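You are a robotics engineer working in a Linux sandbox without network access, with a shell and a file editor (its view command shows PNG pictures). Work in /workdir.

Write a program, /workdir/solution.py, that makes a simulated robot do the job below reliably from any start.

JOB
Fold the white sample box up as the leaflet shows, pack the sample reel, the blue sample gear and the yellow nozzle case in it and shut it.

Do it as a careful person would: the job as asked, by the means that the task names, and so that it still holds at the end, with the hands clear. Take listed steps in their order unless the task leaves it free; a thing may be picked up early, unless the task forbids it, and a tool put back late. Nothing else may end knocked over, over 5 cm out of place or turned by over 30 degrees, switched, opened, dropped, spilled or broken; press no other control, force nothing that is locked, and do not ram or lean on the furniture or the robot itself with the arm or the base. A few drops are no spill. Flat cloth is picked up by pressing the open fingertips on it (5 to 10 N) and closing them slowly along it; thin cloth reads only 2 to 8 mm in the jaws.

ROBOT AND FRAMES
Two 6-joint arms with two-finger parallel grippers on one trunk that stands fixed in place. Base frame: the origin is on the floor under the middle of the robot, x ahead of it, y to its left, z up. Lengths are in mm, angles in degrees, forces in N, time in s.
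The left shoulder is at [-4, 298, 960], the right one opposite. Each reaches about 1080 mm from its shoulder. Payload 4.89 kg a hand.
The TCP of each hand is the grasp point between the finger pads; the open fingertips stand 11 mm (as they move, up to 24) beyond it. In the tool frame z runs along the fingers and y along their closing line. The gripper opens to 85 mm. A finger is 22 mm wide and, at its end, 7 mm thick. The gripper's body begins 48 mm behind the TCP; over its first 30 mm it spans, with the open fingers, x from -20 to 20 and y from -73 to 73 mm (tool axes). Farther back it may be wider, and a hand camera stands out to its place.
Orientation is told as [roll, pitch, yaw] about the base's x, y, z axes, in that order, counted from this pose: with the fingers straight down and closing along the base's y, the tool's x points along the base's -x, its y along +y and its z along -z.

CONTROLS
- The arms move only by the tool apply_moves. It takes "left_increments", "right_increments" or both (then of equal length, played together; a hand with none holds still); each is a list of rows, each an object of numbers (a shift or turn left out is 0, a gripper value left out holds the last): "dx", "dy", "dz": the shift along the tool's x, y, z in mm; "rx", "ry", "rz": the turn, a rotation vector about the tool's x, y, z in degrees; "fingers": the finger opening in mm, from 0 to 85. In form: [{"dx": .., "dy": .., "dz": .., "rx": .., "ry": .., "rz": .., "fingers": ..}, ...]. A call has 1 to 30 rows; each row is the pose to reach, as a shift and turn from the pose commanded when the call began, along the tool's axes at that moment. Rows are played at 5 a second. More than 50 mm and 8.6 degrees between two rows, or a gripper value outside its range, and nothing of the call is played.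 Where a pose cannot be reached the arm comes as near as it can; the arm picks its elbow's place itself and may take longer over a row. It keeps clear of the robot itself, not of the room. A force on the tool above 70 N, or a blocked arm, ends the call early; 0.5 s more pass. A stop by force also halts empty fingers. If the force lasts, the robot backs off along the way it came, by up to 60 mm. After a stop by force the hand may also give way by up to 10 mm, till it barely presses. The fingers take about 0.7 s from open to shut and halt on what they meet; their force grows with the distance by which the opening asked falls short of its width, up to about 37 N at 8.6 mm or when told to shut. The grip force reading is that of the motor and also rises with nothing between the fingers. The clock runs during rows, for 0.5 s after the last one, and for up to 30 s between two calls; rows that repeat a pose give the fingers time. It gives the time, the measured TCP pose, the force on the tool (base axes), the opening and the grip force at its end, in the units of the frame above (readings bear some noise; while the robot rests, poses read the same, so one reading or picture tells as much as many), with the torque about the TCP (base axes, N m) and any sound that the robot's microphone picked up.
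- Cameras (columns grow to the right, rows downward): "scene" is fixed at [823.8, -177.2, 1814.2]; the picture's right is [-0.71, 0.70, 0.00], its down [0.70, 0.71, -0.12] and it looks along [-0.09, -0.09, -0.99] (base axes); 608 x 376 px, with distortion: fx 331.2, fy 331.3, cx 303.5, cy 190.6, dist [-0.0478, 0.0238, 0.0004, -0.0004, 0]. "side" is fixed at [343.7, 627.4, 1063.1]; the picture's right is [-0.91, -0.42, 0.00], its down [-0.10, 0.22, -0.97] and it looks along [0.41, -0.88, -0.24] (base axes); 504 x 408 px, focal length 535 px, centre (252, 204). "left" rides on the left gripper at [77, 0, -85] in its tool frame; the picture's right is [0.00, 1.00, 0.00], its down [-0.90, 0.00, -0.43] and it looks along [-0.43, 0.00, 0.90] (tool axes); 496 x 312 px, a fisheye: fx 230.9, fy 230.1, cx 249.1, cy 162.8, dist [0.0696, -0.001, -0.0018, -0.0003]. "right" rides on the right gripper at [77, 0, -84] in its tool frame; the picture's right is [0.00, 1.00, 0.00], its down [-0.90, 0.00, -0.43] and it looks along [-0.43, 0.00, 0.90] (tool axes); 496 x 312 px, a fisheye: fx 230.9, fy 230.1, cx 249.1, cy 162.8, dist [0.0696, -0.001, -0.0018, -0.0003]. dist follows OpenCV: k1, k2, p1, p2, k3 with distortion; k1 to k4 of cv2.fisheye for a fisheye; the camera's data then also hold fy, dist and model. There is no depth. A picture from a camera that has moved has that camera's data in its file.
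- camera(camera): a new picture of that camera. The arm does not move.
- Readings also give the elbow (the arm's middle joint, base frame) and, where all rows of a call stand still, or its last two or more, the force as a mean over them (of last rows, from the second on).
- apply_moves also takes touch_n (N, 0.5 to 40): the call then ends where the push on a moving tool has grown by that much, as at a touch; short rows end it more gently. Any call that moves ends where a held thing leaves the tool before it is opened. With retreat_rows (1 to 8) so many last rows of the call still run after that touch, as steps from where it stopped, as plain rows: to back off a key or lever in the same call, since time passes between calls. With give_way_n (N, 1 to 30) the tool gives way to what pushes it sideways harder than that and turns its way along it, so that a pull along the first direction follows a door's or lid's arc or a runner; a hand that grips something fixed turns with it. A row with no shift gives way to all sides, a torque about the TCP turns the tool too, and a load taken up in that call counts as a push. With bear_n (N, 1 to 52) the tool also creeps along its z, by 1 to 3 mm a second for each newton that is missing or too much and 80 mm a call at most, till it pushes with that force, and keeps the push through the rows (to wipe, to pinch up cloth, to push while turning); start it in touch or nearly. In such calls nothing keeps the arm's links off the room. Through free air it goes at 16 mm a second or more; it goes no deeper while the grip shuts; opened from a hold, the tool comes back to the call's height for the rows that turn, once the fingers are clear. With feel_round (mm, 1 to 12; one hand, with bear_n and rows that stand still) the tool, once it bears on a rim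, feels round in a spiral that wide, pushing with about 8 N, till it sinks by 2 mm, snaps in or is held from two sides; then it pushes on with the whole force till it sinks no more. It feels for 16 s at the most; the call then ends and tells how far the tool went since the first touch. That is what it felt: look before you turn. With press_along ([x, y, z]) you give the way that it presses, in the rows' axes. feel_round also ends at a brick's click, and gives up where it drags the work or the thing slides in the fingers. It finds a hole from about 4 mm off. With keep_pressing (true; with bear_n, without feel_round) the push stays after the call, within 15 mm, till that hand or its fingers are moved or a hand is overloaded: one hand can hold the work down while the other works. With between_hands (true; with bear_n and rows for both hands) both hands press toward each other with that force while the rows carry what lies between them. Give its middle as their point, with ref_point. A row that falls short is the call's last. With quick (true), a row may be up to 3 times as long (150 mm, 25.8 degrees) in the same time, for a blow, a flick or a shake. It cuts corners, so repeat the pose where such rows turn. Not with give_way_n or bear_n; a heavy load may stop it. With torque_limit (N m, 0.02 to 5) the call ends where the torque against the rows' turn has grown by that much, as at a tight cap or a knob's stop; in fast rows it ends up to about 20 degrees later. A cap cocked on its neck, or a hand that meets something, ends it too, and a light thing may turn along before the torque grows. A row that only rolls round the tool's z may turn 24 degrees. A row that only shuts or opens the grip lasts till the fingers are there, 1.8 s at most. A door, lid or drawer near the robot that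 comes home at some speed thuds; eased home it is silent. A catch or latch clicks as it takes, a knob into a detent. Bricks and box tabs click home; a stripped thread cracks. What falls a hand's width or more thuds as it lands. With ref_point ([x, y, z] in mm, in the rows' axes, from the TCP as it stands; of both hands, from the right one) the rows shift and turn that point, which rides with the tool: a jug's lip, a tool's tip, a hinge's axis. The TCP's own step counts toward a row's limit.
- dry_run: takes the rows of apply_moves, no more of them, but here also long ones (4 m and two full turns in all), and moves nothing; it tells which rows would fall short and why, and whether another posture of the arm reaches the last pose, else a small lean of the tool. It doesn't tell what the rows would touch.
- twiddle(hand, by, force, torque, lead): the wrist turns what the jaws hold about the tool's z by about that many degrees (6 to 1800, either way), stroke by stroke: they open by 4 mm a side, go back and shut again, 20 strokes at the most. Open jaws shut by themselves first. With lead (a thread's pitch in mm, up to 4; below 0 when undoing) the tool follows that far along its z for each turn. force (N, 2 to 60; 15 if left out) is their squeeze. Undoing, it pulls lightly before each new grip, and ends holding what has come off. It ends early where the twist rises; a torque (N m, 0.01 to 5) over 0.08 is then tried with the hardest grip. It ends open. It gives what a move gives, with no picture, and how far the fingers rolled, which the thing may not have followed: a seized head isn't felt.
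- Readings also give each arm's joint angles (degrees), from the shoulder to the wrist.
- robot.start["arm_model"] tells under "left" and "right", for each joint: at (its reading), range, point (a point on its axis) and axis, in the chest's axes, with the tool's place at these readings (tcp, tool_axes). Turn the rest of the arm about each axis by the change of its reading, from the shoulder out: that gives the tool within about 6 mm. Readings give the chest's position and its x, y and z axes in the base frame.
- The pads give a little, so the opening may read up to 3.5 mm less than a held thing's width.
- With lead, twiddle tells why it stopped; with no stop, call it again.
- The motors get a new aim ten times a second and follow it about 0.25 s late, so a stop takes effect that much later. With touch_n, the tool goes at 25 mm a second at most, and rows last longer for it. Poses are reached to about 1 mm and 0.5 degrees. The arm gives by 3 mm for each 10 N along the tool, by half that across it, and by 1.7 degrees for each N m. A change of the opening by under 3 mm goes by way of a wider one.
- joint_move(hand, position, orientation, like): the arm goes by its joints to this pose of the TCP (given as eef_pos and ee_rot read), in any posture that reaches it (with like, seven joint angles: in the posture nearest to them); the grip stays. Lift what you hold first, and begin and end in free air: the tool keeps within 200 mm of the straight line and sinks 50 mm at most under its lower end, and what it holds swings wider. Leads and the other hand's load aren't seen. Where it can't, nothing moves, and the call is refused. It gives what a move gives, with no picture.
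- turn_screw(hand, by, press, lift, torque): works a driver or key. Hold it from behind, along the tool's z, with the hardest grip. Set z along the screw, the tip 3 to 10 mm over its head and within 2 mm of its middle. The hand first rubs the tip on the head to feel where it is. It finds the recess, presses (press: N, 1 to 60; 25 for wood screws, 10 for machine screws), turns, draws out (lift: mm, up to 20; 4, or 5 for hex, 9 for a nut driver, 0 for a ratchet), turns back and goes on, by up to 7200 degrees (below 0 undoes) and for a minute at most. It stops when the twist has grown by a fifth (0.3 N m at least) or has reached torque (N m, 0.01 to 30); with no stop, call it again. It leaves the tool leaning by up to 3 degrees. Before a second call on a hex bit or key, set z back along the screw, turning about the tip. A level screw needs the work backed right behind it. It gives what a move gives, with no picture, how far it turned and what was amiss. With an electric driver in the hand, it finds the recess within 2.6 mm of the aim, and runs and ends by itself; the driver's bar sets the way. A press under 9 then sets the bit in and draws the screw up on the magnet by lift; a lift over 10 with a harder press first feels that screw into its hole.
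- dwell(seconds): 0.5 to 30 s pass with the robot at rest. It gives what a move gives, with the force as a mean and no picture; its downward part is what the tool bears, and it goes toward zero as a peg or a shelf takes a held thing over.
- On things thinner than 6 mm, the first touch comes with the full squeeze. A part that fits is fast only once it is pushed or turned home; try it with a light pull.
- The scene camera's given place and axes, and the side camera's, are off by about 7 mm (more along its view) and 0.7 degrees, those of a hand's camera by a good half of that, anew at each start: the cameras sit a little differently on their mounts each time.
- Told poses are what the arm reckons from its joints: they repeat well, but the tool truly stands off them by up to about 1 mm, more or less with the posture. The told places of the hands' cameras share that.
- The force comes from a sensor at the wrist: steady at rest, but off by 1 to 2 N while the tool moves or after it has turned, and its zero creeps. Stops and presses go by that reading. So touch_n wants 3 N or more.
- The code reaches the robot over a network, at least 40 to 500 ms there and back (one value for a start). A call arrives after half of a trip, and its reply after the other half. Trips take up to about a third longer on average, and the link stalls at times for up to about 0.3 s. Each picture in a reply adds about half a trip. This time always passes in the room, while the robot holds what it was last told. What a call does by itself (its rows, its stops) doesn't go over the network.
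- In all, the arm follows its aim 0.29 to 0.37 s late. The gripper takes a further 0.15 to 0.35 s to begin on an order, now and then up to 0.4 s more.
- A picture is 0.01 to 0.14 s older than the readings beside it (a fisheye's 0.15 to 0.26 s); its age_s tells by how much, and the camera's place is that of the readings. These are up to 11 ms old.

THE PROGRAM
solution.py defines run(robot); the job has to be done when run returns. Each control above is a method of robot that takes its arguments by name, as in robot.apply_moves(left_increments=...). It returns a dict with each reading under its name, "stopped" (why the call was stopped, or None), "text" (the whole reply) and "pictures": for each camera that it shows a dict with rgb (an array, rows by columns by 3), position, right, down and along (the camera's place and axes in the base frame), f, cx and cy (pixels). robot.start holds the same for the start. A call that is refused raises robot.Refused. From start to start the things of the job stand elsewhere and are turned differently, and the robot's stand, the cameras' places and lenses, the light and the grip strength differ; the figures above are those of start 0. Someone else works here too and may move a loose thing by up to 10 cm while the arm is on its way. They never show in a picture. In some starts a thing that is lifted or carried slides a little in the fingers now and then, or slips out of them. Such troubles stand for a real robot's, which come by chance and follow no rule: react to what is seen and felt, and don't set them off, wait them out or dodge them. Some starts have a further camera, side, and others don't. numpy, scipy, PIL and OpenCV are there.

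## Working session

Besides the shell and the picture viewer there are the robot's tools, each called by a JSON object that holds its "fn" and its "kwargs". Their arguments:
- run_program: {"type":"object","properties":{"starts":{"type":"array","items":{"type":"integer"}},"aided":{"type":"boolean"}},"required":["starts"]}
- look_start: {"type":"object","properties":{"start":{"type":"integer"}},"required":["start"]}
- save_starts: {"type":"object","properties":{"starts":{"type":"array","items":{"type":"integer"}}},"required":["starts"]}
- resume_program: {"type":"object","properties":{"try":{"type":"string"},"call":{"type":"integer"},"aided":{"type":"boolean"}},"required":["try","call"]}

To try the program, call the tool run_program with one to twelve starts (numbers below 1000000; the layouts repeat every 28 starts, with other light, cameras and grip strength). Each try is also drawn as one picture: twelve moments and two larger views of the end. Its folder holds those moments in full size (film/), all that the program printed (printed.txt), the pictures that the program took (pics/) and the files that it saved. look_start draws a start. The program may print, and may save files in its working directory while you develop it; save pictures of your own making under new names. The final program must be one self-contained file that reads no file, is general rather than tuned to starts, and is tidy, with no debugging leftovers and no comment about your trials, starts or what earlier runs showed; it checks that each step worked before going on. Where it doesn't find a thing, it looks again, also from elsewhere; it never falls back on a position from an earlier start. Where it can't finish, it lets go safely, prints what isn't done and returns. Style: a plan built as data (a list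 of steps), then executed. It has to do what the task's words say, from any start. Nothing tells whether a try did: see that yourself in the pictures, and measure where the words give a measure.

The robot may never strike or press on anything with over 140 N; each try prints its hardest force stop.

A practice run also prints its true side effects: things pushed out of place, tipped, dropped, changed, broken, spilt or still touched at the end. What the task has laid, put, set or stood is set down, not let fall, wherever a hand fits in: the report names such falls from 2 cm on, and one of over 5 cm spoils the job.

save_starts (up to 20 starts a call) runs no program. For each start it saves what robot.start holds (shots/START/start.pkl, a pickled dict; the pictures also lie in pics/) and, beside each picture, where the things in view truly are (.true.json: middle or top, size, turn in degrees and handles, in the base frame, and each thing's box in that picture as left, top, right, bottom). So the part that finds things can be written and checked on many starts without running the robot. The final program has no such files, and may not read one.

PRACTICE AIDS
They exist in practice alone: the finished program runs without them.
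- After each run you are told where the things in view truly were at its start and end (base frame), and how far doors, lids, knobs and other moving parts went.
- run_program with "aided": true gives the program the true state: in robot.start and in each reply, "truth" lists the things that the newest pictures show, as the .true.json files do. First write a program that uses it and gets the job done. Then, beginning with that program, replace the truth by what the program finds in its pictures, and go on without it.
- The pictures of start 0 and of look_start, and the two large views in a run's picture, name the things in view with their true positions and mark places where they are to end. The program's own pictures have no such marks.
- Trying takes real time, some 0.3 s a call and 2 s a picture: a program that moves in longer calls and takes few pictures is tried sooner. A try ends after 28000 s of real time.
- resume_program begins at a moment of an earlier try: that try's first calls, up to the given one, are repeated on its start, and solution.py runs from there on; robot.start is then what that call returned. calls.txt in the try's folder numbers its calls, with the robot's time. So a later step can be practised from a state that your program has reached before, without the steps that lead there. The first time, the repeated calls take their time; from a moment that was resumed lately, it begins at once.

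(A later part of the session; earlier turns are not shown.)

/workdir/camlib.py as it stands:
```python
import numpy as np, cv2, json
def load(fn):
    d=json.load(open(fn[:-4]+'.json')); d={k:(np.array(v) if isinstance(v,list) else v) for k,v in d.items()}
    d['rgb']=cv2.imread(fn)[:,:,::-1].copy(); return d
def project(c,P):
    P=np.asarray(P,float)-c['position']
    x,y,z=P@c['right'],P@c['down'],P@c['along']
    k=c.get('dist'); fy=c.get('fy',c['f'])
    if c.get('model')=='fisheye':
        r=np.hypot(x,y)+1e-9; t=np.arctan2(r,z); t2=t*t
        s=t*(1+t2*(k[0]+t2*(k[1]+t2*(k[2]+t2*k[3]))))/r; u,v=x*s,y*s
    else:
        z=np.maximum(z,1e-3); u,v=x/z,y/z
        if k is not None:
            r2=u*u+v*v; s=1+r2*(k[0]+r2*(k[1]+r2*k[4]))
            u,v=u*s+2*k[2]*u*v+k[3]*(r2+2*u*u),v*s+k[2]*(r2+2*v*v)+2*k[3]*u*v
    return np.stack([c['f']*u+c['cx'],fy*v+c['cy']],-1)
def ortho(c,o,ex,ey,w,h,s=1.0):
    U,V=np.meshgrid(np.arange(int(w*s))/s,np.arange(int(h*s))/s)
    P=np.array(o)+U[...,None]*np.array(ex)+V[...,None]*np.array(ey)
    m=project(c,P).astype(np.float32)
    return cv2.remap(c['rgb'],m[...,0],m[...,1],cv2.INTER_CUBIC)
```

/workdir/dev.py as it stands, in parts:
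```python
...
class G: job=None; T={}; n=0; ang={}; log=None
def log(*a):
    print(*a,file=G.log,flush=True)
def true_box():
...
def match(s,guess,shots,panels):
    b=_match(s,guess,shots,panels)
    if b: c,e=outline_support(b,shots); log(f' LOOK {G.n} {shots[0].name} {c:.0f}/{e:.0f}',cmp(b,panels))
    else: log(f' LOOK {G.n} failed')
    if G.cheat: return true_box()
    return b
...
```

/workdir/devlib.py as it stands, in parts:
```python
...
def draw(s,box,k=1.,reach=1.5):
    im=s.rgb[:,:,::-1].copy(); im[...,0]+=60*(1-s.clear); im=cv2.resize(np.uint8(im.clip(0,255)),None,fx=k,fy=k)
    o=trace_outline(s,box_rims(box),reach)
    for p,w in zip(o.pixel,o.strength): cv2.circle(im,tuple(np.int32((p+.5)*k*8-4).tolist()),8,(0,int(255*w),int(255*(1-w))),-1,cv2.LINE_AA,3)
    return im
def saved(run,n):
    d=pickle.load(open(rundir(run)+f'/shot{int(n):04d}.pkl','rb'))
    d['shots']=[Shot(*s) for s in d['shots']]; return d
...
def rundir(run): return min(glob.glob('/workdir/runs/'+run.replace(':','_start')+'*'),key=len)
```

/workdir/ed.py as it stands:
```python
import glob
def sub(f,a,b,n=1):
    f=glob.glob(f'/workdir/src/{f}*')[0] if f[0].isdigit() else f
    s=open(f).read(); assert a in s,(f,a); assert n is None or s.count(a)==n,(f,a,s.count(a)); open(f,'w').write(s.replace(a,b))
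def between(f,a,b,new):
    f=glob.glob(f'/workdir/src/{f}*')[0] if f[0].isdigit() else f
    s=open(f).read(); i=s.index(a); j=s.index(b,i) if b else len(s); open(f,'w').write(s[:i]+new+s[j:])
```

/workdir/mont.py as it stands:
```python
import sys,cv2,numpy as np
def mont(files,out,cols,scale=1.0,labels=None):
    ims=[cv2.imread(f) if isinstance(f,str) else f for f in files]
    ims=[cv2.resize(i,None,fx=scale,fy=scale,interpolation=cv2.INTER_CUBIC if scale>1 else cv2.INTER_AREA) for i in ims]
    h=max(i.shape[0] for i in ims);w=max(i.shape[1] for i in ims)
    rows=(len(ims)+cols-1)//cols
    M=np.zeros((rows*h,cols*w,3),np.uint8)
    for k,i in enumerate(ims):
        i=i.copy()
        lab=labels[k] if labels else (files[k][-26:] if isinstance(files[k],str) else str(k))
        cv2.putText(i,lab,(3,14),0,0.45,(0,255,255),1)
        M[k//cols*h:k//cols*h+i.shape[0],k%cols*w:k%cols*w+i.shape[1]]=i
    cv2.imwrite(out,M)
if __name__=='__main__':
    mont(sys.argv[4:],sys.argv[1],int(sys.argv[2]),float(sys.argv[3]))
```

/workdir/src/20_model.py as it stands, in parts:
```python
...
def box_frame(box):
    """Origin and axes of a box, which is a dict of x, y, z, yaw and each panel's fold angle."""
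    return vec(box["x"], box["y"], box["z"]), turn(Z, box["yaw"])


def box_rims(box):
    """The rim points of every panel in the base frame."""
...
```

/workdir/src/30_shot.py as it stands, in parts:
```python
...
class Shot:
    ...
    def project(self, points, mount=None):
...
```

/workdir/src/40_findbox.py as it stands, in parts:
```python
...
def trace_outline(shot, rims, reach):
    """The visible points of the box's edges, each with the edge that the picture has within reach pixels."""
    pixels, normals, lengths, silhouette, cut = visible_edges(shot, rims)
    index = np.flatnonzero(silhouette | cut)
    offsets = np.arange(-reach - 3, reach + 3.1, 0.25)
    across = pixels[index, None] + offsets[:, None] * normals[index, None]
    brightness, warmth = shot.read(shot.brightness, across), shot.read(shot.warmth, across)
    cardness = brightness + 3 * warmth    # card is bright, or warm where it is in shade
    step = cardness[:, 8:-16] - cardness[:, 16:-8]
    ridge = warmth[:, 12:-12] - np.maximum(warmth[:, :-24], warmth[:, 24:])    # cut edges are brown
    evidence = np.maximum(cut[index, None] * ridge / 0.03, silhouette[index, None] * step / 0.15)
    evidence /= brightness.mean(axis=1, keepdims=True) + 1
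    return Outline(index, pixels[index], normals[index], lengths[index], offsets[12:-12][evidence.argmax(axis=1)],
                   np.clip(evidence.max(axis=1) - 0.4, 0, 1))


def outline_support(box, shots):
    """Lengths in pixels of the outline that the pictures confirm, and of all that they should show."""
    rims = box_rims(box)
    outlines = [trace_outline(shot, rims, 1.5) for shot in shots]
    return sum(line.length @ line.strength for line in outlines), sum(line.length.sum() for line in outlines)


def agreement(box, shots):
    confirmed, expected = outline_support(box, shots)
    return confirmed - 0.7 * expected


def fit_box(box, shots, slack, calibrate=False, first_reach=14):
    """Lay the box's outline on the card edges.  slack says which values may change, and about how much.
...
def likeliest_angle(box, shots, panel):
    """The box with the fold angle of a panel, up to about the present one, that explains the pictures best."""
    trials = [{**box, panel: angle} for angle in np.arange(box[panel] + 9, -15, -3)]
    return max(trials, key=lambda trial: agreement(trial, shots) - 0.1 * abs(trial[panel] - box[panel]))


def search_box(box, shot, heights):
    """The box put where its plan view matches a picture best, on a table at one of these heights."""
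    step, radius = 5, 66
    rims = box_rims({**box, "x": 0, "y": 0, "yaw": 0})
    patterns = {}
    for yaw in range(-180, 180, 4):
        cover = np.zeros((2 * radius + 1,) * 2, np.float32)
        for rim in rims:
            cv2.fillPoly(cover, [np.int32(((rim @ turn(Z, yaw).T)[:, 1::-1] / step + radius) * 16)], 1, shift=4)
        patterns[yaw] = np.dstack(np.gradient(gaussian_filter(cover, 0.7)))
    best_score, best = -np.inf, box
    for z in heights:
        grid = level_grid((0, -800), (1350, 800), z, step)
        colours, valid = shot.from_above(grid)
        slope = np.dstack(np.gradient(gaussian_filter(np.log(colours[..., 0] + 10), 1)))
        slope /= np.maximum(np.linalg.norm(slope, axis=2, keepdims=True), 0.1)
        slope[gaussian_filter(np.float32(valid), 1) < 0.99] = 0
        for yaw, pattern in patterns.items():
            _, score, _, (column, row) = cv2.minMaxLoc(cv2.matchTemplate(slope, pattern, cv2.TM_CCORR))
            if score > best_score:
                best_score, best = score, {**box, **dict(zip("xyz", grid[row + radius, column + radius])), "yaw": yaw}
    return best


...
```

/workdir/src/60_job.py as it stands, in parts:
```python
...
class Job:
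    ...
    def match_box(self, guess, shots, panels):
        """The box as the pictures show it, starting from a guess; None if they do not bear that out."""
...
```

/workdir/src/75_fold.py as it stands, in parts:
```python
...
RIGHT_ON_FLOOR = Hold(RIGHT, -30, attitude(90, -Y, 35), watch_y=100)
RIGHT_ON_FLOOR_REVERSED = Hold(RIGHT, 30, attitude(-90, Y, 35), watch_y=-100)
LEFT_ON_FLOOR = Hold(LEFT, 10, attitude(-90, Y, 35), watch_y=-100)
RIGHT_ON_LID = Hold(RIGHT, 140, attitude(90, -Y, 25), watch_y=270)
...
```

{"fn": "run_program", "kwargs": {"starts": [12,21,17], "aided": true}}

```text
start 12: the program ran to its end; ended at 327 s after 165 calls; force stops 0; side effects: none; picture: runs/035_start12/film.png
truly, at the start (base frame, mm): white sample box middle [642.0, -18.0, 741.0], turned 4.0 degrees; sample reel middle [638.0, -388.0, 749.0], turned 19.0 degrees; white sample box inside top [642.0, -16.0, 742.0], turned 4.0 degrees; blue sample gear middle [738.0, -288.0, 748.0], turned -67.0 degrees; yellow nozzle case middle [559.0, -415.0, 748.0], turned 78.0 degrees; white sample box left back ear middle [529.0, 71.0, 741.0], turned to 0.0 degrees (shut 90.0, open 0.0); white sample box left side middle [534.0, -24.0, 741.0], turned to -0.0 degrees (shut 90.0, open 0.0); white sample box back wall middle [635.0, 78.0, 741.0], turned to -0.0 degrees (shut 90.0, open 0.0); white sample box left lid wing middle [532.0, 168.0, 741.0], turned to 0.0 degrees (shut 90.0, open 0.0); white sample box lid middle [630.0, 171.0, 741.0], turned to 0.0 degrees (shut 90.0, open 0.0); white sample box left front ear middle [541.0, -121.0, 741.0], turned to -0.0 degrees (shut 90.0, open 0.0); white sample box front wall middle [648.0, -114.0, 741.0],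 turned to -0.0 degrees (shut 90.0, open 0.0); white sample box right back ear middle [743.0, 85.0, 741.0], turned to 0.0 degrees (shut 90.0, open 0.0); white sample box right side middle [749.0, -11.0, 741.0], turned to -0.0 degrees (shut 90.0, open 0.0); white sample box wall top middle [650.0, -142.0, 741.0], turned to -0.0 degrees (shut 90.0, open 0.0); white sample box right lid wing middle [727.0, 181.0, 741.0], turned to 0.0 degrees (shut 90.0, open 0.0)
truly, at the end (base frame, mm): white sample box middle [559.0, 79.0, 741.0], turned 0.0 degrees; sample reel middle [638.0, -388.0, 749.0], turned 19.0 degrees; white sample box inside top [559.0, 80.0, 742.0], turned 0.0 degrees; blue sample gear middle [738.0, -288.0, 748.0], turned -67.0 degrees; yellow nozzle case middle [559.0, -415.0, 748.0], turned 78.0 degrees; white sample box lid flap middle [557.0, 356.0, 741.0], turned to 0.0 degrees (shut 90.0, open 0.0); white sample box inner wall middle [561.0, -75.0, 741.0], turned to -0.0 degrees (shut 90.0, open 0.0); white sample box wall top middle [560.0, -46.0, 741.0], turned to -0.0 degrees (shut 90.0, open 0.0); white sample box front wall middle [560.0, -17.0, 741.0], turned to 0.0 degrees (shut 90.0, open 0.0); white sample box left front ear middle [506.0, 9.0, 769.0], turned to 85.4 degrees (shut 90.0, open 0.0); white sample box right front ear middle [615.0, 10.0, 770.0], turned to 84.6 degrees (shut 90.0, open 0.0); white sample box lid middle [558.0, 268.0, 741.0], turned to -0.0 degrees (shut 90.0, open 0.0); white sample box right lid wing middle [656.0, 272.0, 741.0], turned to 0.0 degrees (shut 90.0, open 0.0); white sample box left lid wing middle [460.0, 271.0, 741.0], turned to 0.0 degrees (shut 90.0, open 0.0); white sample box left side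 middle [476.0, 78.0, 768.0], turned to 85.8 degrees (shut 90.0, open 0.0); white sample box right side middle [643.0, 80.0, 767.0], turned to 84.4 degrees (shut 90.0, open 0.0)
truly, parts that move: white sample box left back ear turns from 90 (shut) to 0 (open) degrees: 0 at the start, -31.5 to 170.4 on the way, 88.5 at the end; white sample box left side turns from 90 (shut) to 0 (open) degrees: -0 at the start, -0 to 150.9 on the way, 85.8 at the end; white sample box back wall turns from 90 (shut) to 0 (open) degrees: -0 at the start, -0.1 to 0.2 on the way, 0 at the end; white sample box left lid wing turns from 90 (shut) to 0 (open) degrees: 0 at the start, 0 to 0 on the way, 0 at the end; white sample box lid turns from 90 (shut) to 0 (open) degrees: 0 at the start, -0.1 to 0.1 on the way, -0 at the end; white sample box left front ear turns from 90 (shut) to 0 (open) degrees: -0 at the start, -31.6 to 165.2 on the way, 85.4 at the end; white sample box front wall turns from 90 (shut) to 0 (open) degrees: -0 at the start, -0 to 0.2 on the way, 0 at the end; white sample box right back ear turns from 90 (shut) to 0 (open) degrees: 0 at the start, -31.8 to 162.4 on the way, 84.1 at the end
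Could not fold in the near front ear: the near front ear stands at 5 degrees instead of about 85
FAILED 9

start 21: the program ran to its end; ended at 329 s after 161 calls; force stops 0; side effects: none; picture: runs/035_start21/film.png
truly, at the start (base frame, mm): white sample box middle [801.0, 49.0, 741.0], turned 165.0 degrees; sample reel middle [725.0, -369.0, 749.0], turned -109.0 degrees; white sample box inside top [800.0, 48.0, 742.0], turned 165.0 degrees; blue sample gear middle [637.0, -309.0, 748.0], turned -54.0 degrees; yellow nozzle case middle [626.0, -403.0, 748.0], turned -46.0 degrees; white sample box right side middle [697.0, 76.0, 741.0], turned to -0.0 degrees (shut 90.0, open 0.0); white sample box right back ear middle [673.0, -16.0, 741.0], turned to 0.0 degrees (shut 90.0, open 0.0); white sample box right front ear middle [721.0, 169.0, 741.0], turned to -0.0 degrees (shut 90.0, open 0.0); white sample box right lid wing middle [658.0, -112.0, 741.0], turned to 0.0 degrees (shut 90.0, open 0.0); white sample box back wall middle [776.0, -44.0, 741.0], turned to -0.0 degrees (shut 90.0, open 0.0); white sample box front wall middle [825.0, 142.0, 741.0], turned to -0.0 degrees (shut 90.0, open 0.0); white sample box lid flap middle [731.0, -219.0, 741.0], turned to 0.0 degrees (shut 90.0, open 0.0); white sample box wall top middle [832.0, 170.0, 741.0], turned to -0.0 degrees (shut 90.0, open 0.0); white sample box lid middle [753.0, -134.0, 741.0], turned to 0.0 degrees (shut 90.0, open 0.0); white sample box inner wall middle [840.0, 198.0, 741.0], turned to -0.0 degrees (shut 90.0, open 0.0)
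truly, at the end (base frame, mm): white sample box middle [655.0, 79.0, 741.0], turned -1.0 degrees; sample reel middle [725.0, -369.0, 749.0], turned -109.0 degrees; white sample box inside top [655.0, 80.0, 742.0], turned -1.0 degrees; blue sample gear middle [637.0, -309.0, 748.0], turned -54.0 degrees; yellow nozzle case middle [626.0, -403.0, 748.0], turned -46.0 degrees; white sample box inner wall middle [653.0, -75.0, 741.0], turned to -0.0 degrees (shut 90.0, open 0.0); white sample box lid flap middle [657.0, 356.0, 741.0], turned to 0.0 degrees (shut 90.0, open 0.0); white sample box wall top middle [653.0, -47.0, 741.0], turned to -0.0 degrees (shut 90.0, open 0.0); white sample box front wall middle [654.0, -18.0, 741.0], turned to 0.3 degrees (shut 90.0, open 0.0); white sample box right front ear middle [709.0, 8.0, 770.0], turned to 84.9 degrees (shut 90.0, open 0.0); white sample box left front ear middle [599.0, 9.0, 770.0], turned to 85.3 degrees (shut 90.0, open 0.0); white sample box lid middle [656.0, 267.0, 741.0], turned to -0.1 degrees (shut 90.0, open 0.0); white sample box left lid wing middle [558.0, 272.0, 741.0], turned to 0.1 degrees (shut 90.0, open 0.0); white sample box right lid wing middle [754.0, 270.0, 741.0], turned to 0.1 degrees (shut 90.0, open 0.0); white sample box right side middle [738.0, 78.0, 767.0], turned to 84.0 degrees (shut 90.0, open 0.0); white sample box left side middle [571.0, 79.0, 767.0], turned to 84.4 degrees (shut 90.0, open 0.0)
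truly, parts that move: white sample box right side turns from 90 (shut) to 0 (open) degrees: -0 at the start, -0 to 149.5 on the way, 84 at the end; white sample box right back ear turns from 90 (shut) to 0 (open) degrees: 0 at the start, -27.7 to 163.9 on the way, 84.9 at the end; white sample box right front ear turns from 90 (shut) to 0 (open) degrees: -0 at the start, -27.7 to 163.8 on the way, 84.9 at the end; white sample box right lid wing turns from 90 (shut) to 0 (open) degrees: 0 at the start, 0 to 0.2 on the way, 0.1 at the end; white sample box back wall turns from 90 (shut) to 0 (open) degrees: -0 at the start, -0 to 0.2 on the way, 0.1 at the end; white sample box front wall turns from 90 (shut) to 0 (open) degrees: -0 at the start, -0 to 0.3 on the way, 0.3 at the end; white sample box lid flap turns from 90 (shut) to 0 (open) degrees: 0 at the start, 0 to 0 on the way, 0 at the end; white sample box wall top turns from 90 (shut) to 0 (open) degrees: -0 at the start, -0 to -0 on the way, -0 at the end
Could not fold in the near front ear: the near front ear stands at 7 degrees instead of about 85
FAILED 9

start 17: the program ran to its end; ended at 315 s after 173 calls; force stops 0; side effects: none; picture: runs/035_start17/film.png
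truly, at the start (base frame, mm): white sample box middle [840.0, -56.0, 741.0], turned 13.0 degrees; sample reel middle [748.0, -330.0, 749.0], turned -119.0 degrees; white sample box inside top [839.0, -55.0, 742.0], turned 13.0 degrees; blue sample gear middle [861.0, -301.0, 748.0], turned 156.0 degrees; yellow nozzle case middle [791.0, -517.0, 748.0], turned -153.0 degrees; white sample box left lid wing middle [700.0, 108.0, 741.0], turned to 0.0 degrees (shut 90.0, open 0.0); white sample box left back ear middle [713.0, 12.0, 741.0], turned to 0.0 degrees (shut 90.0, open 0.0); white sample box left side middle [735.0, -81.0, 741.0], turned to -0.0 degrees (shut 90.0, open 0.0); white sample box lid middle [796.0, 127.0, 741.0], turned to 0.0 degrees (shut 90.0, open 0.0); white sample box back wall middle [817.0, 37.0, 741.0], turned to -0.0 degrees (shut 90.0, open 0.0); white sample box lid flap middle [775.0, 213.0, 741.0], turned to 0.0 degrees (shut 90.0, open 0.0); white sample box left front ear middle [758.0, -175.0, 741.0], turned to -0.0 degrees (shut 90.0, open 0.0)
truly, at the end (base frame, mm): white sample box middle [706.0, 81.0, 741.0], turned 0.0 degrees; sample reel middle [748.0, -330.0, 749.0], turned -119.0 degrees; white sample box inside top [706.0, 83.0, 742.0], turned 0.0 degrees; blue sample gear middle [861.0, -301.0, 748.0], turned 156.0 degrees; yellow nozzle case middle [791.0, -517.0, 748.0], turned -153.0 degrees; white sample box lid flap middle [706.0, 358.0, 741.0], turned to 0.0 degrees (shut 90.0, open 0.0); white sample box inner wall middle [707.0, -72.0, 741.0], turned to -0.0 degrees (shut 90.0, open 0.0); white sample box wall top middle [707.0, -44.0, 741.0], turned to -0.0 degrees (shut 90.0, open 0.0); white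 sample box front wall middle [707.0, -15.0, 741.0], turned to 0.0 degrees (shut 90.0, open 0.0); white sample box left front ear middle [652.0, 11.0, 770.0], turned to 84.8 degrees (shut 90.0, open 0.0); white sample box right front ear middle [762.0, 11.0, 771.0], turned to 83.9 degrees (shut 90.0, open 0.0); white sample box lid middle [706.0, 270.0, 741.0], turned to -0.0 degrees (shut 90.0, open 0.0); white sample box right lid wing middle [804.0, 274.0, 741.0], turned to 0.1 degrees (shut 90.0, open 0.0); white sample box left lid wing middle [608.0, 273.0, 741.0], turned to 0.0 degrees (shut 90.0, open 0.0); white sample box left side middle [623.0, 81.0, 767.0], turned to 84.5 degrees (shut 90.0, open 0.0); white sample box right side middle [791.0, 82.0, 767.0], turned to 82.7 degrees (shut 90.0, open 0.0)
truly, parts that move: white sample box left lid wing turns from 90 (shut) to 0 (open) degrees: 0 at the start, 0 to 0 on the way, 0 at the end; white sample box left back ear turns from 90 (shut) to 0 (open) degrees: 0 at the start, -27.7 to 167.3 on the way, 86 at the end; white sample box left side turns from 90 (shut) to 0 (open) degrees: -0 at the start, -0 to 149.4 on the way, 84.5 at the end; white sample box lid turns from 90 (shut) to 0 (open) degrees: 0 at the start, -0.2 to 0.1 on the way, -0 at the end; white sample box back wall turns from 90 (shut) to 0 (open) degrees: -0 at the start, -0.4 to 0.2 on the way, 0 at the end; white sample box lid flap turns from 90 (shut) to 0 (open) degrees: 0 at the start, 0 to 0 on the way, 0 at the end; white sample box left front ear turns from 90 (shut) to 0 (open) degrees: -0 at the start, -27.7 to 164.9 on the way, 84.8 at the end; white sample box right lid wing turns from 90 (shut) to 0 (open) degrees: 0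 at the start, 0 to 0.1 on the way, 0.1 at the end
Could not fold in the near front ear: the near front ear stands at 7 degrees instead of about 85
FAILED 9
```

```bash
cd /workdir; cat > t12.py <<'E'
from devlib import *
OWN=np.array([n for n,r in RIMS.items() for _ in r])
def own(box,shots,p):
    R=box_rims(box); o=trace_outline(shots[0],R,1.5); m=OWN[o.index]==p
    return (o.length[m]@o.strength[m])/(o.length[m].sum()+10),o.length[m].sum()
job=Job.__new__(Job)
for run in sys.argv[1:]:
    L=[l.split() for l in open(rundir(run)+'/log.txt') if l.startswith(' LOOK') and 'failed' not in l]; prev=None
    from dev import SH
    HS={v:k for k,v in SH.items()}; print(run)
    for l in L:
        if '=' in l[-1]:
            p=HS[l[-1].split('=')[0]]; out=[]; d=saved(run,l[1]); e=d['box'][p]
            for n in(l[1],prev):
                d=saved(run,n); b=job.match_box({**d['true'],'z':d['box']['z']},d['shots'],[]) or d['true']
                out+=[np.round(max(own({**b,p:a},d['shots'],p) for a in c+np.arange(-9,10,1.5)),2).tolist() for c in(e,-6)]
            print('  ',p,'after: exp/flat',*out[:2],' before:',*out[2:])
        prev=l[1]
E
python t12.py 035:12 035:21 033:17;  ./sv 035:12 t 1.5 162 035:21@158
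```

```text
035:12
   near side after: exp/flat [0.92, 213.39] [0.0, 103.64]  before: [0.06, 120.02] [0.91, 103.8]
   far side after: exp/flat [0.9, 98.09] [0.01, 80.05]  before: [0.0, 98.27] [0.88, 74.07]
   far back ear after: exp/flat [0.5, 63.74] [0.05, 29.98]  before: [0.11, 46.2] [0.8, 44.25]
   near back ear after: exp/flat [0.59, 61.64] [0.29, 83.9]  before: [0.02, 53.97] [0.79, 55.9]
   far front ear after: exp/flat [0.35, 65.94] [0.03, 37.21]  before: [0.01, 46.14] [0.77, 36.21]
   near front ear after: exp/flat [0.34, 58.51] [0.7, 56.53]  before: [0.02, 64.57] [0.54, 83.48]
035:21
   far side after: exp/flat [0.94, 222.25] [0.0, 107.86]  before: [0.1, 120.24] [0.91, 107.33]
   near side after: exp/flat [0.91, 118.82] [0.31, 104.92]  before: [0.03, 122.22] [0.91, 104.78]
   far back ear after: exp/flat [0.35, 64.91] [0.05, 17.98]  before: [0.03, 47.09] [0.72, 34.54]
   near back ear after: exp/flat [0.59, 63.71] [0.32, 76.14]  before: [0.06, 57.39] [0.84, 85.2]
   far front ear after: exp/flat [0.3, 46.53] [0.1, 35.47]  before: [0.04, 46.09] [0.73, 34.76]
   near front ear after: exp/flat [0.29, 61.02] [0.27, 57.27]  before: [0.02, 61.64] [0.57, 83.87]
033:17
   near side after: exp/flat [0.92, 115.6] [0.0, 100.95]  before: [0.09, 117.36] [0.91, 100.76]
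   far side after: exp/flat [0.91, 99.28] [0.0, 79.03]  before: [0.0, 99.73] [0.89, 77.74]
   far back ear after: exp/flat [0.58, 66.78] [0.05, 17.45]  before: [0.07, 46.77] [0.8, 40.89]
   near back ear after: exp/flat [0.7, 66.33] [0.39, 56.45]  before: [0.03, 56.35] [0.77, 55.9]
   far front ear after: exp/flat [0.4, 46.4] [0.01, 64.89]  before: [0.06, 66.62] [0.8, 41.19]
   near front ear after: exp/flat [0.28, 67.73] [0.04, 90.74]  before: [0.03, 71.71] [0.34, 93.91]
   inner wall after: exp/flat [0.95, 194.71] [0.82, 180.9]  before: [0.81, 195.88] [0.95, 189.44]
   inner wall after: exp/flat [0.86, 141.26] [0.01, 219.69]  before: [0.95, 194.71] [0.82, 180.9]Traceback (most recent call last):
  File "/workdir/./sv", line 9, in <module>
    d=saved(r,n)
  File "/workdir/devlib.py", line 17, in saved
    d=pickle.load(open(rundir(run)+f'/shot{int(n):04d}.pkl','rb'))
                  ~~~~^^^^^^^^^^^^^^^^^^^^^^^^^^^^^^^^^^^^^^^^^^^
FileNotFoundError: [Errno 2] No such file or directory: '/workdir/runs/035_start12/shot0162.pkl'
```

```bash
cd /workdir; grep LOOK runs/035_start12/log.txt | tail -12; cat > t13.py <<'E'
from devlib import *
ims=[]
for a in sys.argv[1:]:
    r,n=a.split('@'); d=saved(r,n); s=d['shots'][0]; b=fit_box({**d['true'],'z':d['box']['z']},[s],dict(x=5,y=5,yaw=1),first_reach=4)
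    c=s.project(box_frame(b)[0]+vec(0,0,30)).astype(int); x0,y0=max(c[0]-110,0),max(c[1]-100,0); k=3
    ims+=[draw(s,b,k)[y0*k:(y0+190)*k,x0*k:(x0+130)*k],cv2.cvtColor(cv2.resize(np.uint8((128+800*s.warmth/s.brightness).clip(0,255)),None,fx=k,fy=k),cv2.COLOR_GRAY2BGR)[y0*k:(y0+190)*k,x0*k:(x0+130)*k]]
mont(ims,'v/a.png',4,1,['']*len(ims))
E
python t13.py 035:12@$(grep LOOK runs/035_start12/log.txt | tail -1 | cut -d' ' -f3) 035:21@$(grep LOOK runs/035_start21/log.txt | tail -1 | cut -d' ' -f3)
```

```text
 LOOK 80 left 818/874 err x-2.5 y+0.2 z-1.1 yaw-0.3 LS=91(90)
 LOOK 87 left 903/920 err x-2.1 y-0.1 z-1.1 yaw-0.3 
 LOOK 96 left 924/929 err x-1.8 y+0.0 z-1.1 yaw-0.0 
 LOOK 101 left 865/896 err x-1.7 y-0.1 z-1.1 yaw-0.0 
 LOOK 107 left 808/858 err x-2.2 y-0.2 z-1.1 yaw-0.2 
 LOOK 119 left 1009/1079 err x-5.2 y-0.3 z-1.1 yaw-0.9 RS=87(90)
 LOOK 126 left 910/1010 err x-3.0 y-0.4 z-1.1 yaw-0.5 RB=85(84)
 LOOK 133 left 877/932 err x-2.1 y-0.7 z-1.1 yaw-0.2 LB=88(89)
 LOOK 141 right 601/721 err x-1.3 y+0.2 z-1.1 yaw-0.2 
 LOOK 147 right 631/726 err x-1.1 y+0.3 z-1.1 yaw-0.2 
 LOOK 154 right 657/784 err x-1.2 y+0.4 z-1.1 yaw-0.2 RF=80(85)
 LOOK 161 right 624/729 err x-0.9 y+0.4 z-1.1 yaw-0.2 LF=5(86)
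```

View /workdir/v/a.png

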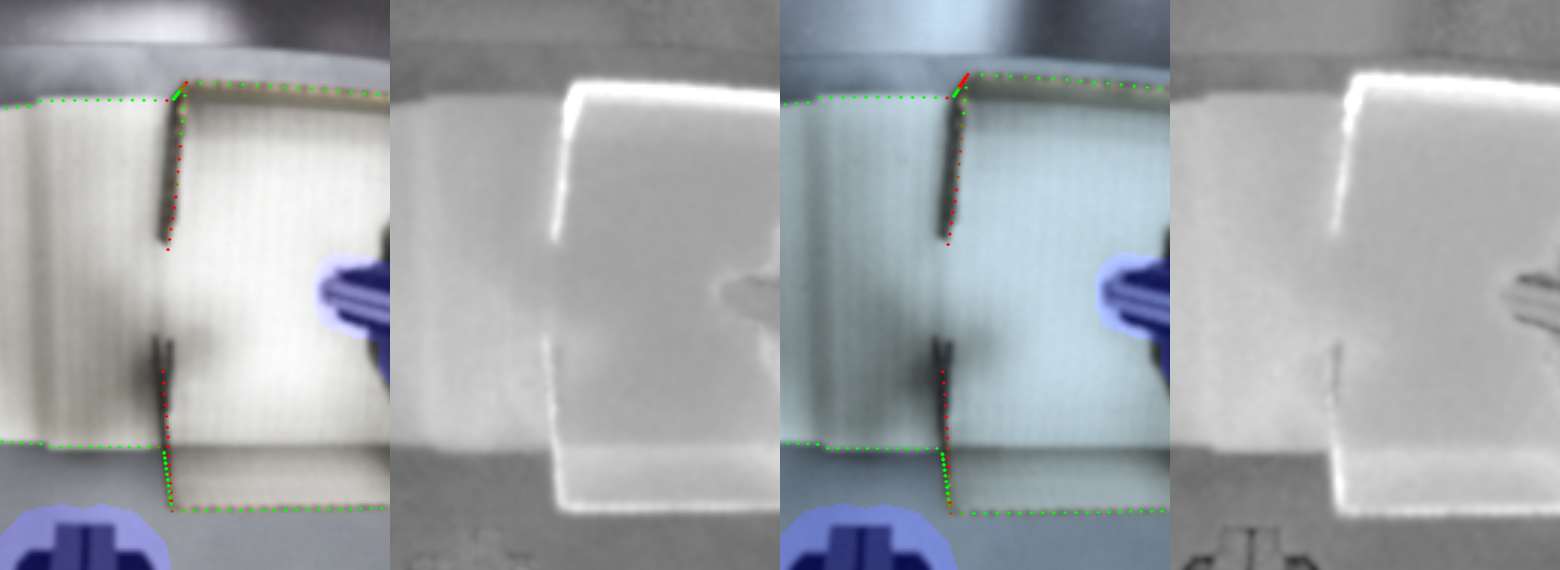

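```bash
cd /workdir; python - <<'E'
from ed import *
between('40','    cardness = brightness','    return Outline','''    cardness = (brightness + 3 * warmth) / brightness.mean(axis=1, keepdims=True)    # bright, or warm in shade
    brownness = warmth / (brightness + 1)
    step = cardness[:, 8:-16] - cardness[:, 16:-8]
    ridge = brownness[:, 12:-12] - np.maximum(brownness[:, :-24], brownness[:, 24:])
    evidence = np.maximum(cut[index, None] * ridge / 0.035, silhouette[index, None] * step / 0.15)
''')
between('40','def outline_support','\n\ndef agreement','''def outline_support(box, shots, panels=tuple(PANELS)):
    """Lengths in pixels of the panels' edges that the pictures confirm, and of all that they should show."""
    rims = box_rims(box)
    outlines = [trace_outline(shot, rims, 1.5) for shot in shots]
    lengths = np.concatenate([line.length * np.isin(OWNER[line.index], panels) for line in outlines])
    return lengths @ np.concatenate([line.strength for line in outlines]), lengths.sum()
''')
sub('20','CUT = ','OWNER = np.array([name for name, rim in RIMS.items() for _ in rim])\nCUT = ')
sub('40','0.7 * expected','0.85 * expected')
between('40','    trials = [','\n\ndef search_box','''    def score(trial):
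        confirmed, expected = outline_support(trial, shots, [panel])
        return confirmed / (expected + 10) - 0.004 * abs(trial[panel] - box[panel])
    return max(({**box, panel: angle} for angle in np.arange(box[panel] + 10, -15, -2)), key=score)
''')
sub('75','watch_y=-100)\nRIGHT_ON_LID','watch_y=-135)\nRIGHT_ON_LID')
sub('dev.py','''    if G.cheat: return true_box()''','''    if G.cheat=='bad':
        t=true_box()
        if not b or any(abs(b[k]-t[k])>10 for k in panels): log(' CHEATED'); return {**t,'z':guess['z']}
    elif G.cheat: return true_box()''')
E
python t12.py 035:12 035:21; ./mk "attempts=1,cheat='bad'"
```

```text
035:12
   near side after: exp/flat [0.92, 213.42] [0.0, 103.65]  before: [0.07, 120.02] [0.91, 103.8]
   far side after: exp/flat [0.9, 98.11] [0.0, 76.12]  before: [0.0, 98.28] [0.88, 75.91]
   far back ear after: exp/flat [0.8, 63.73] [0.05, 29.96]  before: [0.06, 46.61] [0.8, 50.89]
   near back ear after: exp/flat [0.79, 62.02] [0.3, 84.08]  before: [0.03, 53.89] [0.79, 55.88]
   far front ear after: exp/flat [0.62, 65.95] [0.04, 33.73]  before: [0.01, 46.13] [0.77, 36.22]
   near front ear after: exp/flat [0.76, 57.86] [0.73, 56.47]  before: [0.02, 64.94] [0.51, 87.42]
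035:21
   far side after: exp/flat [0.96, 224.33] [0.0, 104.35]  before: [0.1, 120.24] [0.91, 107.33]
   near side after: exp/flat [0.91, 118.81] [0.31, 104.92]  before: [0.02, 122.22] [0.91, 104.78]
   far back ear after: exp/flat [0.75, 64.96] [0.05, 17.99]  before: [0.03, 47.1] [0.72, 34.53]
   near back ear after: exp/flat [0.77, 63.85] [0.33, 63.25]  before: [0.06, 57.3] [0.84, 85.19]
   far front ear after: exp/flat [0.34, 46.47] [0.1, 35.51]  before: [0.03, 46.08] [0.72, 32.38]
   near front ear after: exp/flat [0.58, 61.63] [0.12, 57.31]  before: [0.01, 63.07] [0.46, 84.49]
```

{"fn": "run_program", "kwargs": {"starts": [12,17], "aided": true}}

```text
start 12: the program ran to its end; ended at 471 s after 241 calls; force stops 0; side effects: kit box front is still touched; kit box inner is still touched; picture: runs/036_start12/film.png
truly, at the start (base frame, mm): white sample box middle [642.0, -18.0, 741.0], turned 4.0 degrees; sample reel middle [638.0, -388.0, 749.0], turned 19.0 degrees; white sample box inside top [642.0, -16.0, 742.0], turned 4.0 degrees; blue sample gear middle [738.0, -288.0, 748.0], turned -67.0 degrees; yellow nozzle case middle [559.0, -415.0, 748.0], turned 78.0 degrees; white sample box left back ear middle [529.0, 71.0, 741.0], turned to 0.0 degrees (shut 90.0, open 0.0); white sample box left side middle [534.0, -24.0, 741.0], turned to -0.0 degrees (shut 90.0, open 0.0); white sample box back wall middle [635.0, 78.0, 741.0], turned to -0.0 degrees (shut 90.0, open 0.0); white sample box left lid wing middle [532.0, 168.0, 741.0], turned to 0.0 degrees (shut 90.0, open 0.0); white sample box lid middle [630.0, 171.0, 741.0], turned to 0.0 degrees (shut 90.0, open 0.0); white sample box left front ear middle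 [541.0, -121.0, 741.0], turned to -0.0 degrees (shut 90.0, open 0.0); white sample box front wall middle [648.0, -114.0, 741.0], turned to -0.0 degrees (shut 90.0, open 0.0); white sample box right back ear middle [743.0, 85.0, 741.0], turned to 0.0 degrees (shut 90.0, open 0.0); white sample box right side middle [749.0, -11.0, 741.0], turned to -0.0 degrees (shut 90.0, open 0.0); white sample box wall top middle [650.0, -142.0, 741.0], turned to -0.0 degrees (shut 90.0, open 0.0); white sample box right lid wing middle [727.0, 181.0, 741.0], turned to 0.0 degrees (shut 90.0, open 0.0)
truly, at the end (base frame, mm): white sample box middle [583.0, -133.0, 892.0], turned 0.0 degrees; sample reel middle [638.0, -388.0, 749.0], turned 19.0 degrees; white sample box inside top [584.0, -132.0, 893.0], turned 0.0 degrees; blue sample gear middle [738.0, -288.0, 748.0], turned -67.0 degrees; yellow nozzle case middle [559.0, -415.0, 748.0], turned 78.0 degrees; white sample box left front ear middle [548.0, -200.0, 938.0], turned to 90.0 degrees (shut 90.0, open 0.0); white sample box wall top middle [607.0, -200.0, 941.0], turned to 54.2 degrees (shut 90.0, open 0.0); white sample box inner wall middle [596.0, -198.0, 919.0], turned to 125.3 degrees (shut 90.0, open 0.0); white sample box front wall middle [595.0, -202.0, 916.0], turned to 90.5 degrees (shut 90.0, open 0.0); white sample box left side middle [522.0, -132.0, 951.0], turned to 90.3 degrees (shut 90.0, open 0.0); white sample box right front ear middle [641.0, -200.0, 893.0], turned to 90.0 degrees (shut 90.0, open 0.0); white sample box left back ear middle [548.0, -65.0, 938.0], turned to 88.6 degrees (shut 90.0, open 0.0); white sample box right side middle [668.0, -133.0, 881.0], turned to 89.9 degrees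 (shut 90.0, open 0.0); white sample box right back ear middle [643.0, -63.0, 893.0], turned to 83.7 degrees (shut 90.0, open 0.0); white sample box back wall middle [583.0, -37.0, 890.0], turned to -3.8 degrees (shut 90.0, open 0.0); white sample box lid middle [580.0, 55.0, 882.0], turned to -2.5 degrees (shut 90.0, open 0.0)
truly, parts that move: white sample box left back ear turns from 90 (shut) to 0 (open) degrees: 0 at the start, -33.6 to 172 on the way, 88.6 at the end; white sample box left side turns from 90 (shut) to 0 (open) degrees: -0 at the start, -0 to 151.3 on the way, 90.3 at the end; white sample box back wall turns from 90 (shut) to 0 (open) degrees: -0 at the start, -3.8 to 0.7 on the way, -3.8 at the end; white sample box left lid wing turns from 90 (shut) to 0 (open) degrees: 0 at the start, -0.5 to 0 on the way, -0.5 at the end; white sample box lid turns from 90 (shut) to 0 (open) degrees: 0 at the start, -2.5 to 0 on the way, -2.5 at the end; white sample box left front ear turns from 90 (shut) to 0 (open) degrees: -0 at the start, -33.7 to 165.2 on the way, 90 at the end; white sample box front wall turns from 90 (shut) to 0 (open) degrees: -0 at the start, -0 to 90.5 on the way, 90.5 at the end; white sample box right back ear turns from 90 (shut) to 0 (open) degrees: 0 at the start, -30.6 to 162.4 on the way, 83.7 at the end
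Could not lock the front wall: the box does not look as it should
FAILED 12

start 17: the program ran to its end; ended at 651 s after 349 calls; force stops 0; side effects: none; picture: runs/036_start17/film.png
truly, at the start (base frame, mm): white sample box middle [840.0, -56.0, 741.0], turned 13.0 degrees; sample reel middle [748.0, -330.0, 749.0], turned -119.0 degrees; white sample box inside top [839.0, -55.0, 742.0], turned 13.0 degrees; blue sample gear middle [861.0, -301.0, 748.0], turned 156.0 degrees; yellow nozzle case middle [791.0, -517.0, 748.0], turned -153.0 degrees; white sample box left lid wing middle [700.0, 108.0, 741.0], turned to 0.0 degrees (shut 90.0, open 0.0); white sample box left back ear middle [713.0, 12.0, 741.0], turned to 0.0 degrees (shut 90.0, open 0.0); white sample box left side middle [735.0, -81.0, 741.0], turned to -0.0 degrees (shut 90.0, open 0.0); white sample box lid middle [796.0, 127.0, 741.0], turned to 0.0 degrees (shut 90.0, open 0.0); white sample box back wall middle [817.0, 37.0, 741.0], turned to -0.0 degrees (shut 90.0, open 0.0); white sample box lid flap middle [775.0, 213.0, 741.0], turned to 0.0 degrees (shut 90.0, open 0.0); white sample box left front ear middle [758.0, -175.0, 741.0], turned to -0.0 degrees (shut 90.0, open 0.0)
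truly, at the end (base frame, mm): white sample box middle [710.0, 74.0, 741.0], turned 0.0 degrees; sample reel middle [699.0, 48.0, 751.0], turned -170.0 degrees; white sample box inside top [710.0, 75.0, 742.0], turned 0.0 degrees; blue sample gear middle [861.0, -301.0, 748.0], turned 156.0 degrees; yellow nozzle case middle [791.0, -517.0, 748.0], turned -153.0 degrees; white sample box lid flap middle [710.0, 282.0, 881.0], turned to 60.2 degrees (shut 90.0, open 0.0); white sample box wall top middle [709.0, 7.0, 794.0], turned to 84.5 degrees (shut 90.0, open 0.0); white sample box front wall middle [709.0, 4.0, 768.0], turned to 89.5 degrees (shut 90.0, open 0.0); white sample box lid middle [710.0, 235.0, 817.0], turned to -0.0 degrees (shut 90.0, open 0.0); white sample box inner wall middle [709.0, 10.0, 768.0], turned to 94.7 degrees (shut 90.0, open 0.0); white sample box left front ear middle [658.0, 7.0, 767.0], turned to 89.6 degrees (shut 90.0, open 0.0); white sample box right front ear middle [761.0, 7.0, 767.0], turned to 89.6 degrees (shut 90.0, open 0.0); white sample box left lid wing middle [634.0, 226.0, 835.0], turned to 94.7 degrees (shut 90.0, open 0.0); white sample box right lid wing middle [786.0, 225.0, 835.0], turned to 94.6 degrees (shut 90.0, open 0.0); white sample box left side middle [628.0, 75.0, 768.0], turned to 89.7 degrees (shut 90.0, open 0.0); white sample box right side middle [791.0, 74.0, 768.0], turned to 89.6 degrees (shut 90.0, open 0.0)
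truly, parts that move: white sample box left lid wing turns from 90 (shut) to 0 (open) degrees: 0 at the start, 0 to 158.7 on the way, 94.7 at the end; white sample box left back ear turns from 90 (shut) to 0 (open) degrees: 0 at the start, -27.7 to 167.5 on the way, 86.8 at the end; white sample box left side turns from 90 (shut) to 0 (open) degrees: -0 at the start, -0 to 149.7 on the way, 89.7 at the end; white sample box lid turns from 90 (shut) to 0 (open) degrees: 0 at the start, -0.9 to 11.6 on the way, -0 at the end; white sample box back wall turns from 90 (shut) to 0 (open) degrees: -0 at the start, -1.4 to 39.8 on the way, 39.8 at the end; white sample box lid flap turns from 90 (shut) to 0 (open) degrees: 0 at the start, 0 to 104.2 on the way, 60.2 at the end; white sample box left front ear turns from 90 (shut) to 0 (open) degrees: -0 at the start, -27.7 to 164 on the way, 89.6 at the end; white sample box right lid wing turns from 90 (shut) to 0 (open) degrees: 0 at the start, 0 to 158.5 on the way, 94.6 at the end
Could not pack the reel: the reel is not in the box
FAILED 17
```

```bash
cd /workdir; grep -c CHEATED runs/036*/log.txt; W=150 ./lg 036:12 12 | grep -v square_s | head -32; W=150 ./lg 036:17 12 12 | tail -16;  W=150 ./lg 036:17 13 16 | grep 'LOOK\|CHEAT'; awk '/^STEP 17/,0' runs/036_start17/log.txt | grep -v 'shoot\|^\. \[' | cut -c1-150
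```

```text
runs/036_start12/log.txt:3
runs/036_start17/log.txt:1
STEP 12 call 190 t=373.4 lock the front wall  
 [199] roll_inner_wall:133<lock_front_wall:148 R[0.2,-76.0,60.5]F[-0.4,-0.9,1.1]w38.1 | RS=89 FW=90 WT=4 IW=59
 [200] roll_inner_wall:138<lock_front_wall:148 R[-0.1,-73.9,56.1]F[1.4,-0.7,2.1]w38.1 | WT=7 IW=70
 [201] roll_inner_wall:138<lock_front_wall:148 R[-0.2,-72.9,50.8]F[-1.2,0.7,2.9]w38.1 | WT=9 IW=84
 [202] roll_inner_wall:138<lock_front_wall:148 R[-0.2,-70.0,46.3]F[0.8,0.2,2.2]w38.1 | WT=11 IW=96
 [203] roll_inner_wall:138<lock_front_wall:148 R[0.3,-69.0,41.7]F[0.8,0.8,3.1]w38.1 | IW=107
 [204] roll_inner_wall:138<lock_front_wall:148 R[-0.1,-70.7,37.6]F[-0.4,1.1,3.4]w38.1 | IW=117
 [205] roll_inner_wall:138<lock_front_wall:148 R[-0.2,-57.0,35.1]F[-1.4,-2.8,2.4]w30.8 | WT=8
 [206] roll_inner_wall:138<lock_front_wall:148 R[0.4,-59.3,29.6]F[1.9,-1.0,-0.8]w26.5 | IW=129 stopped in row 3 (right hand): the held thing left the 
 [207] roll_inner_wall:138<lock_front_wall:148 R[0.3,-58.7,29.7]F[0.6,-7.5,6.0]w26.7 |
 [208] roll_inner_wall:138<lock_front_wall:148 R[0.7,-62.4,26.3]F[-1.1,-6.8,9.1]w20.0 | IW=141
 [209] roll_inner_wall:138<lock_front_wall:148 R[0.5,-65.4,25.8]F[-0.6,-5.3,8.9]w14.3 | WT=25 IW=136
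 [210] roll_inner_wall:138<lock_front_wall:148 R[0.6,-67.8,24.9]F[1.3,-3.5,5.5]w9.2 | WT=42 IW=130
 [211] grip<roll_inner_wall:141 R[0.1,-68.0,25.7]F[-0.4,2.5,0.5]w18.1 | WT=34
 [212] lock_front_wall:149 R[-37.8,-66.6,26.4]F[-0.2,2.5,-0.8]w18.1 | WT=30
 [213] grip<lock_front_wall:150 R[-38.3,-69.6,26.3]F[-0.7,-6.3,0.1]w6.5 | WT=52 IW=127
 [214] let_go<lock_front_wall:151 L[-1.1,8.2,31.2]F[0.0,0.0,-0.2]w0.0 | box[561,78,742,0,0]
 [215] rise<travel L[-0.6,8.5,101.1]F[1.5,-0.4,-0.2]w0.0 | WT=54
 [216] travel<hover L[0.8,402.6,194.8]F[1.1,-4.7,-1.1]w0.0 | IW=126
 [219] lock_front_wall:155 L[29.7,-66.8,69.3]F[1.7,3.6,0.6]w0.0 |
 [220] lock_front_wall:156 L[30.0,-66.2,59.4]F[-0.5,-0.2,2.1]w0.0 | stopped in row 5 (left hand): TOUCH; the comm
 [221] press<lock_front_wall:157 L[30.1,-66.4,58.4]F[-5.3,0.9,22.9]w0.0 |
 [222] grip<lock_front_wall:158 R[-37.4,-67.1,25.9]F[1.9,0.5,-0.2]w5.9 |
 [223] press<lock_front_wall:161 L[30.3,-66.6,58.3]F[-3.7,2.5,27.5]w0.0 |
 [224] press<lock_front_wall:161 L[30.4,-66.8,58.2]F[-6.0,3.4,34.2]w0.0 |
 [225] lock_front_wall:162 L[29.4,-66.1,78.6]F[-0.1,-0.8,0.3]w0.0 |
 [226] grip<lock_front_wall:163 R[-38.8,-67.6,26.4]F[-0.3,1.6,-1.0]w18.4 | WT=42 IW=117 box[560,72,741,0,0]
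 [230] rise<travel R[-38.6,-67.5,100.4]F[0.1,1.4,-0.9]w18.4 | box[555,65,795,-1,13]
 [231] travel<hover R[15.0,-0.9,195.5]F[-0.5,1.2,-0.3]w5.9 | WT=54 IW=125 box[599,143,892,0,26]
 LOOK 233 failed
 CHEATED
 [234] travel<hover R[15.1,1.0,194.8]F[-0.3,1.2,-0.4]w5.9 | box[639,212,892,0,26]
 [217] roll_inner_wall:138<lock_front_wall:148 R[-0.4,-63.4,22.7]F[0.6,2.5,-0.1]w13.7 | WT=31 IW=134
 [218] roll_inner_wall:138<lock_front_wall:148 R[-0.4,-65.8,21.9]F[-0.8,3.6,-0.3]w9.2 | WT=43 IW=130
 [219] grip<roll_inner_wall:141 R[0.1,-66.7,22.4]F[-0.3,1.3,0.4]w18.0 | WT=37
 [220] lock_front_wall:149 R[-37.8,-66.9,27.1]F[1.5,2.0,-0.1]w18.0 | WT=34 IW=133
 [221] grip<lock_front_wall:150 R[-38.3,-66.4,25.7]F[1.1,2.3,0.2]w7.9 | WT=47 IW=128
 [222] let_go<lock_front_wall:151 L[-2.3,9.5,28.3]F[0.1,-0.2,-0.9]w0.0 |
 [223] rise<travel L[-2.0,10.3,99.9]F[0.1,0.1,-0.2]w0.0 | WT=49
 [224] travel<hover L[-2.2,404.6,194.7]F[-2.0,-1.9,1.8]w0.0 | IW=126
 [226] travel<lock_front_wall:154 L[60.5,80.0,110.2]F[1.5,1.0,-3.1]w0.0 | WT=51
 [227] lock_front_wall:155 L[28.9,-66.4,69.3]F[2.1,1.7,-1.8]w0.0 |
 [228] lock_front_wall:156 L[28.8,-66.2,58.7]F[0.1,-0.3,0.9]w0.0 | stopped in row 5 (left hand): TOUCH; the comm
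 [229] press<lock_front_wall:157 L[29.6,-66.0,55.9]F[-7.1,2.7,22.6]w0.0 | WT=89 IW=92 box[709,76,742,0,1] heard: click, click
 [230] grip<lock_front_wall:158 R[-37.3,-67.2,25.9]F[2.1,-1.4,0.0]w6.5 |
 [231] lock_front_wall:162 L[29.4,-66.2,79.5]F[-0.4,-0.4,0.1]w0.0 |
 [232] grip<lock_front_wall:163 R[-38.4,-67.1,26.9]F[0.1,-0.9,-0.4]w18.4 | WT=86
 LOOK 239 right 1159/1285 err x-3.9 y-0.8 z-0.2 yaw-1.1 FW=90(90)
 LOOK 244 left 618/678 err x-0.5 y-0.7 z-0.2 yaw-0.1 
 LOOK 250 left 553/667 err x-0.4 y-0.5 z-0.2 yaw-0.0 
 LOOK 263 left 534/639 err x-0.2 y-0.6 z-0.2 yaw-0.0 FL=61(61)
 LOOK 276 left 590/753 err x-0.4 y-0.9 z-0.2 yaw-0.2 LW=95(95)
 LOOK 290 left 568/728 err x-0.5 y-1.1 z-0.2 yaw-0.1 RW=97(95)
 LOOK 297 right 1060/1156 err x+0.8 y-2.2 z-0.2 yaw-0.0 
 LOOK 314 right 1164/1325 err x+0.1 y-0.8 z-0.2 yaw+0.5 BW=40(40)
STEP 17 call 314 t=601.6 pack the reel  LS=90 LF=90 LB=87 BW=40 LW=95 FL=60 RW=95 RS=90 RF=90 FW=90 WT=84 IW=95 RB=87
 LOOK 317 right 1173/1330 err x+0.1 y-0.9 z-0.2 yaw+0.5 
. SPOT 321 reel right None
. SPOT 321 reel scene None
. SPOT 325 reel right None
. SPOT 325 reel scene None
. SPOT 329 reel right ('0.80', [0.2, -1.5, -0.2], None)
. SPOT 329 reel scene None
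. SPOT 332 reel right ('0.91', [1.2, -0.5, -0.2], None)
 [334] pick_up:77<pack:13 R[38.8,-403.9,-0.1]F[-0.2,0.1,0.1]w80.8 |
 [335] grip<pick_up:80 R[39.0,-403.9,0.2]F[0.0,-0.1,0.1]w53.6 |
 [336] rise<pick_up:82 R[38.9,-403.9,26.3]F[0.0,0.2,-1.0]w53.6 | reel[748,-330,775,0,0]
 [337] travel<pack:17 R[-11.8,-130.2,30.0]F[0.3,-1.0,-0.8]w53.6 | reel[698,-56,779,0,0]
 [338] rise<travel R[-11.5,-130.0,60.0]F[0.5,-0.8,-1.3]w53.6 | reel[698,-56,808,0,0]
 [339] travel<pack:18 R[-10.8,-25.7,63.5]F[0.3,-1.3,-1.1]w53.6 | reel[699,48,812,0,0]
 [340] set_down:89<pack:19 R[-10.3,-26.0,2.4]F[0.2,0.9,0.7]w53.6 | reel[699,48,751,0,0] stopped in row 23 (right hand): TOUCH; the co
 [341] grip<set_down:91 R[-10.3,-26.0,2.4]F[0.2,1.0,0.9]w63.2 |
 LOOK 345 right 1164/1309 err x+0.1 y-1.3 z-0.2 yaw+0.5 
. SPOT 347 reel right None
FAILED pack the reel
```

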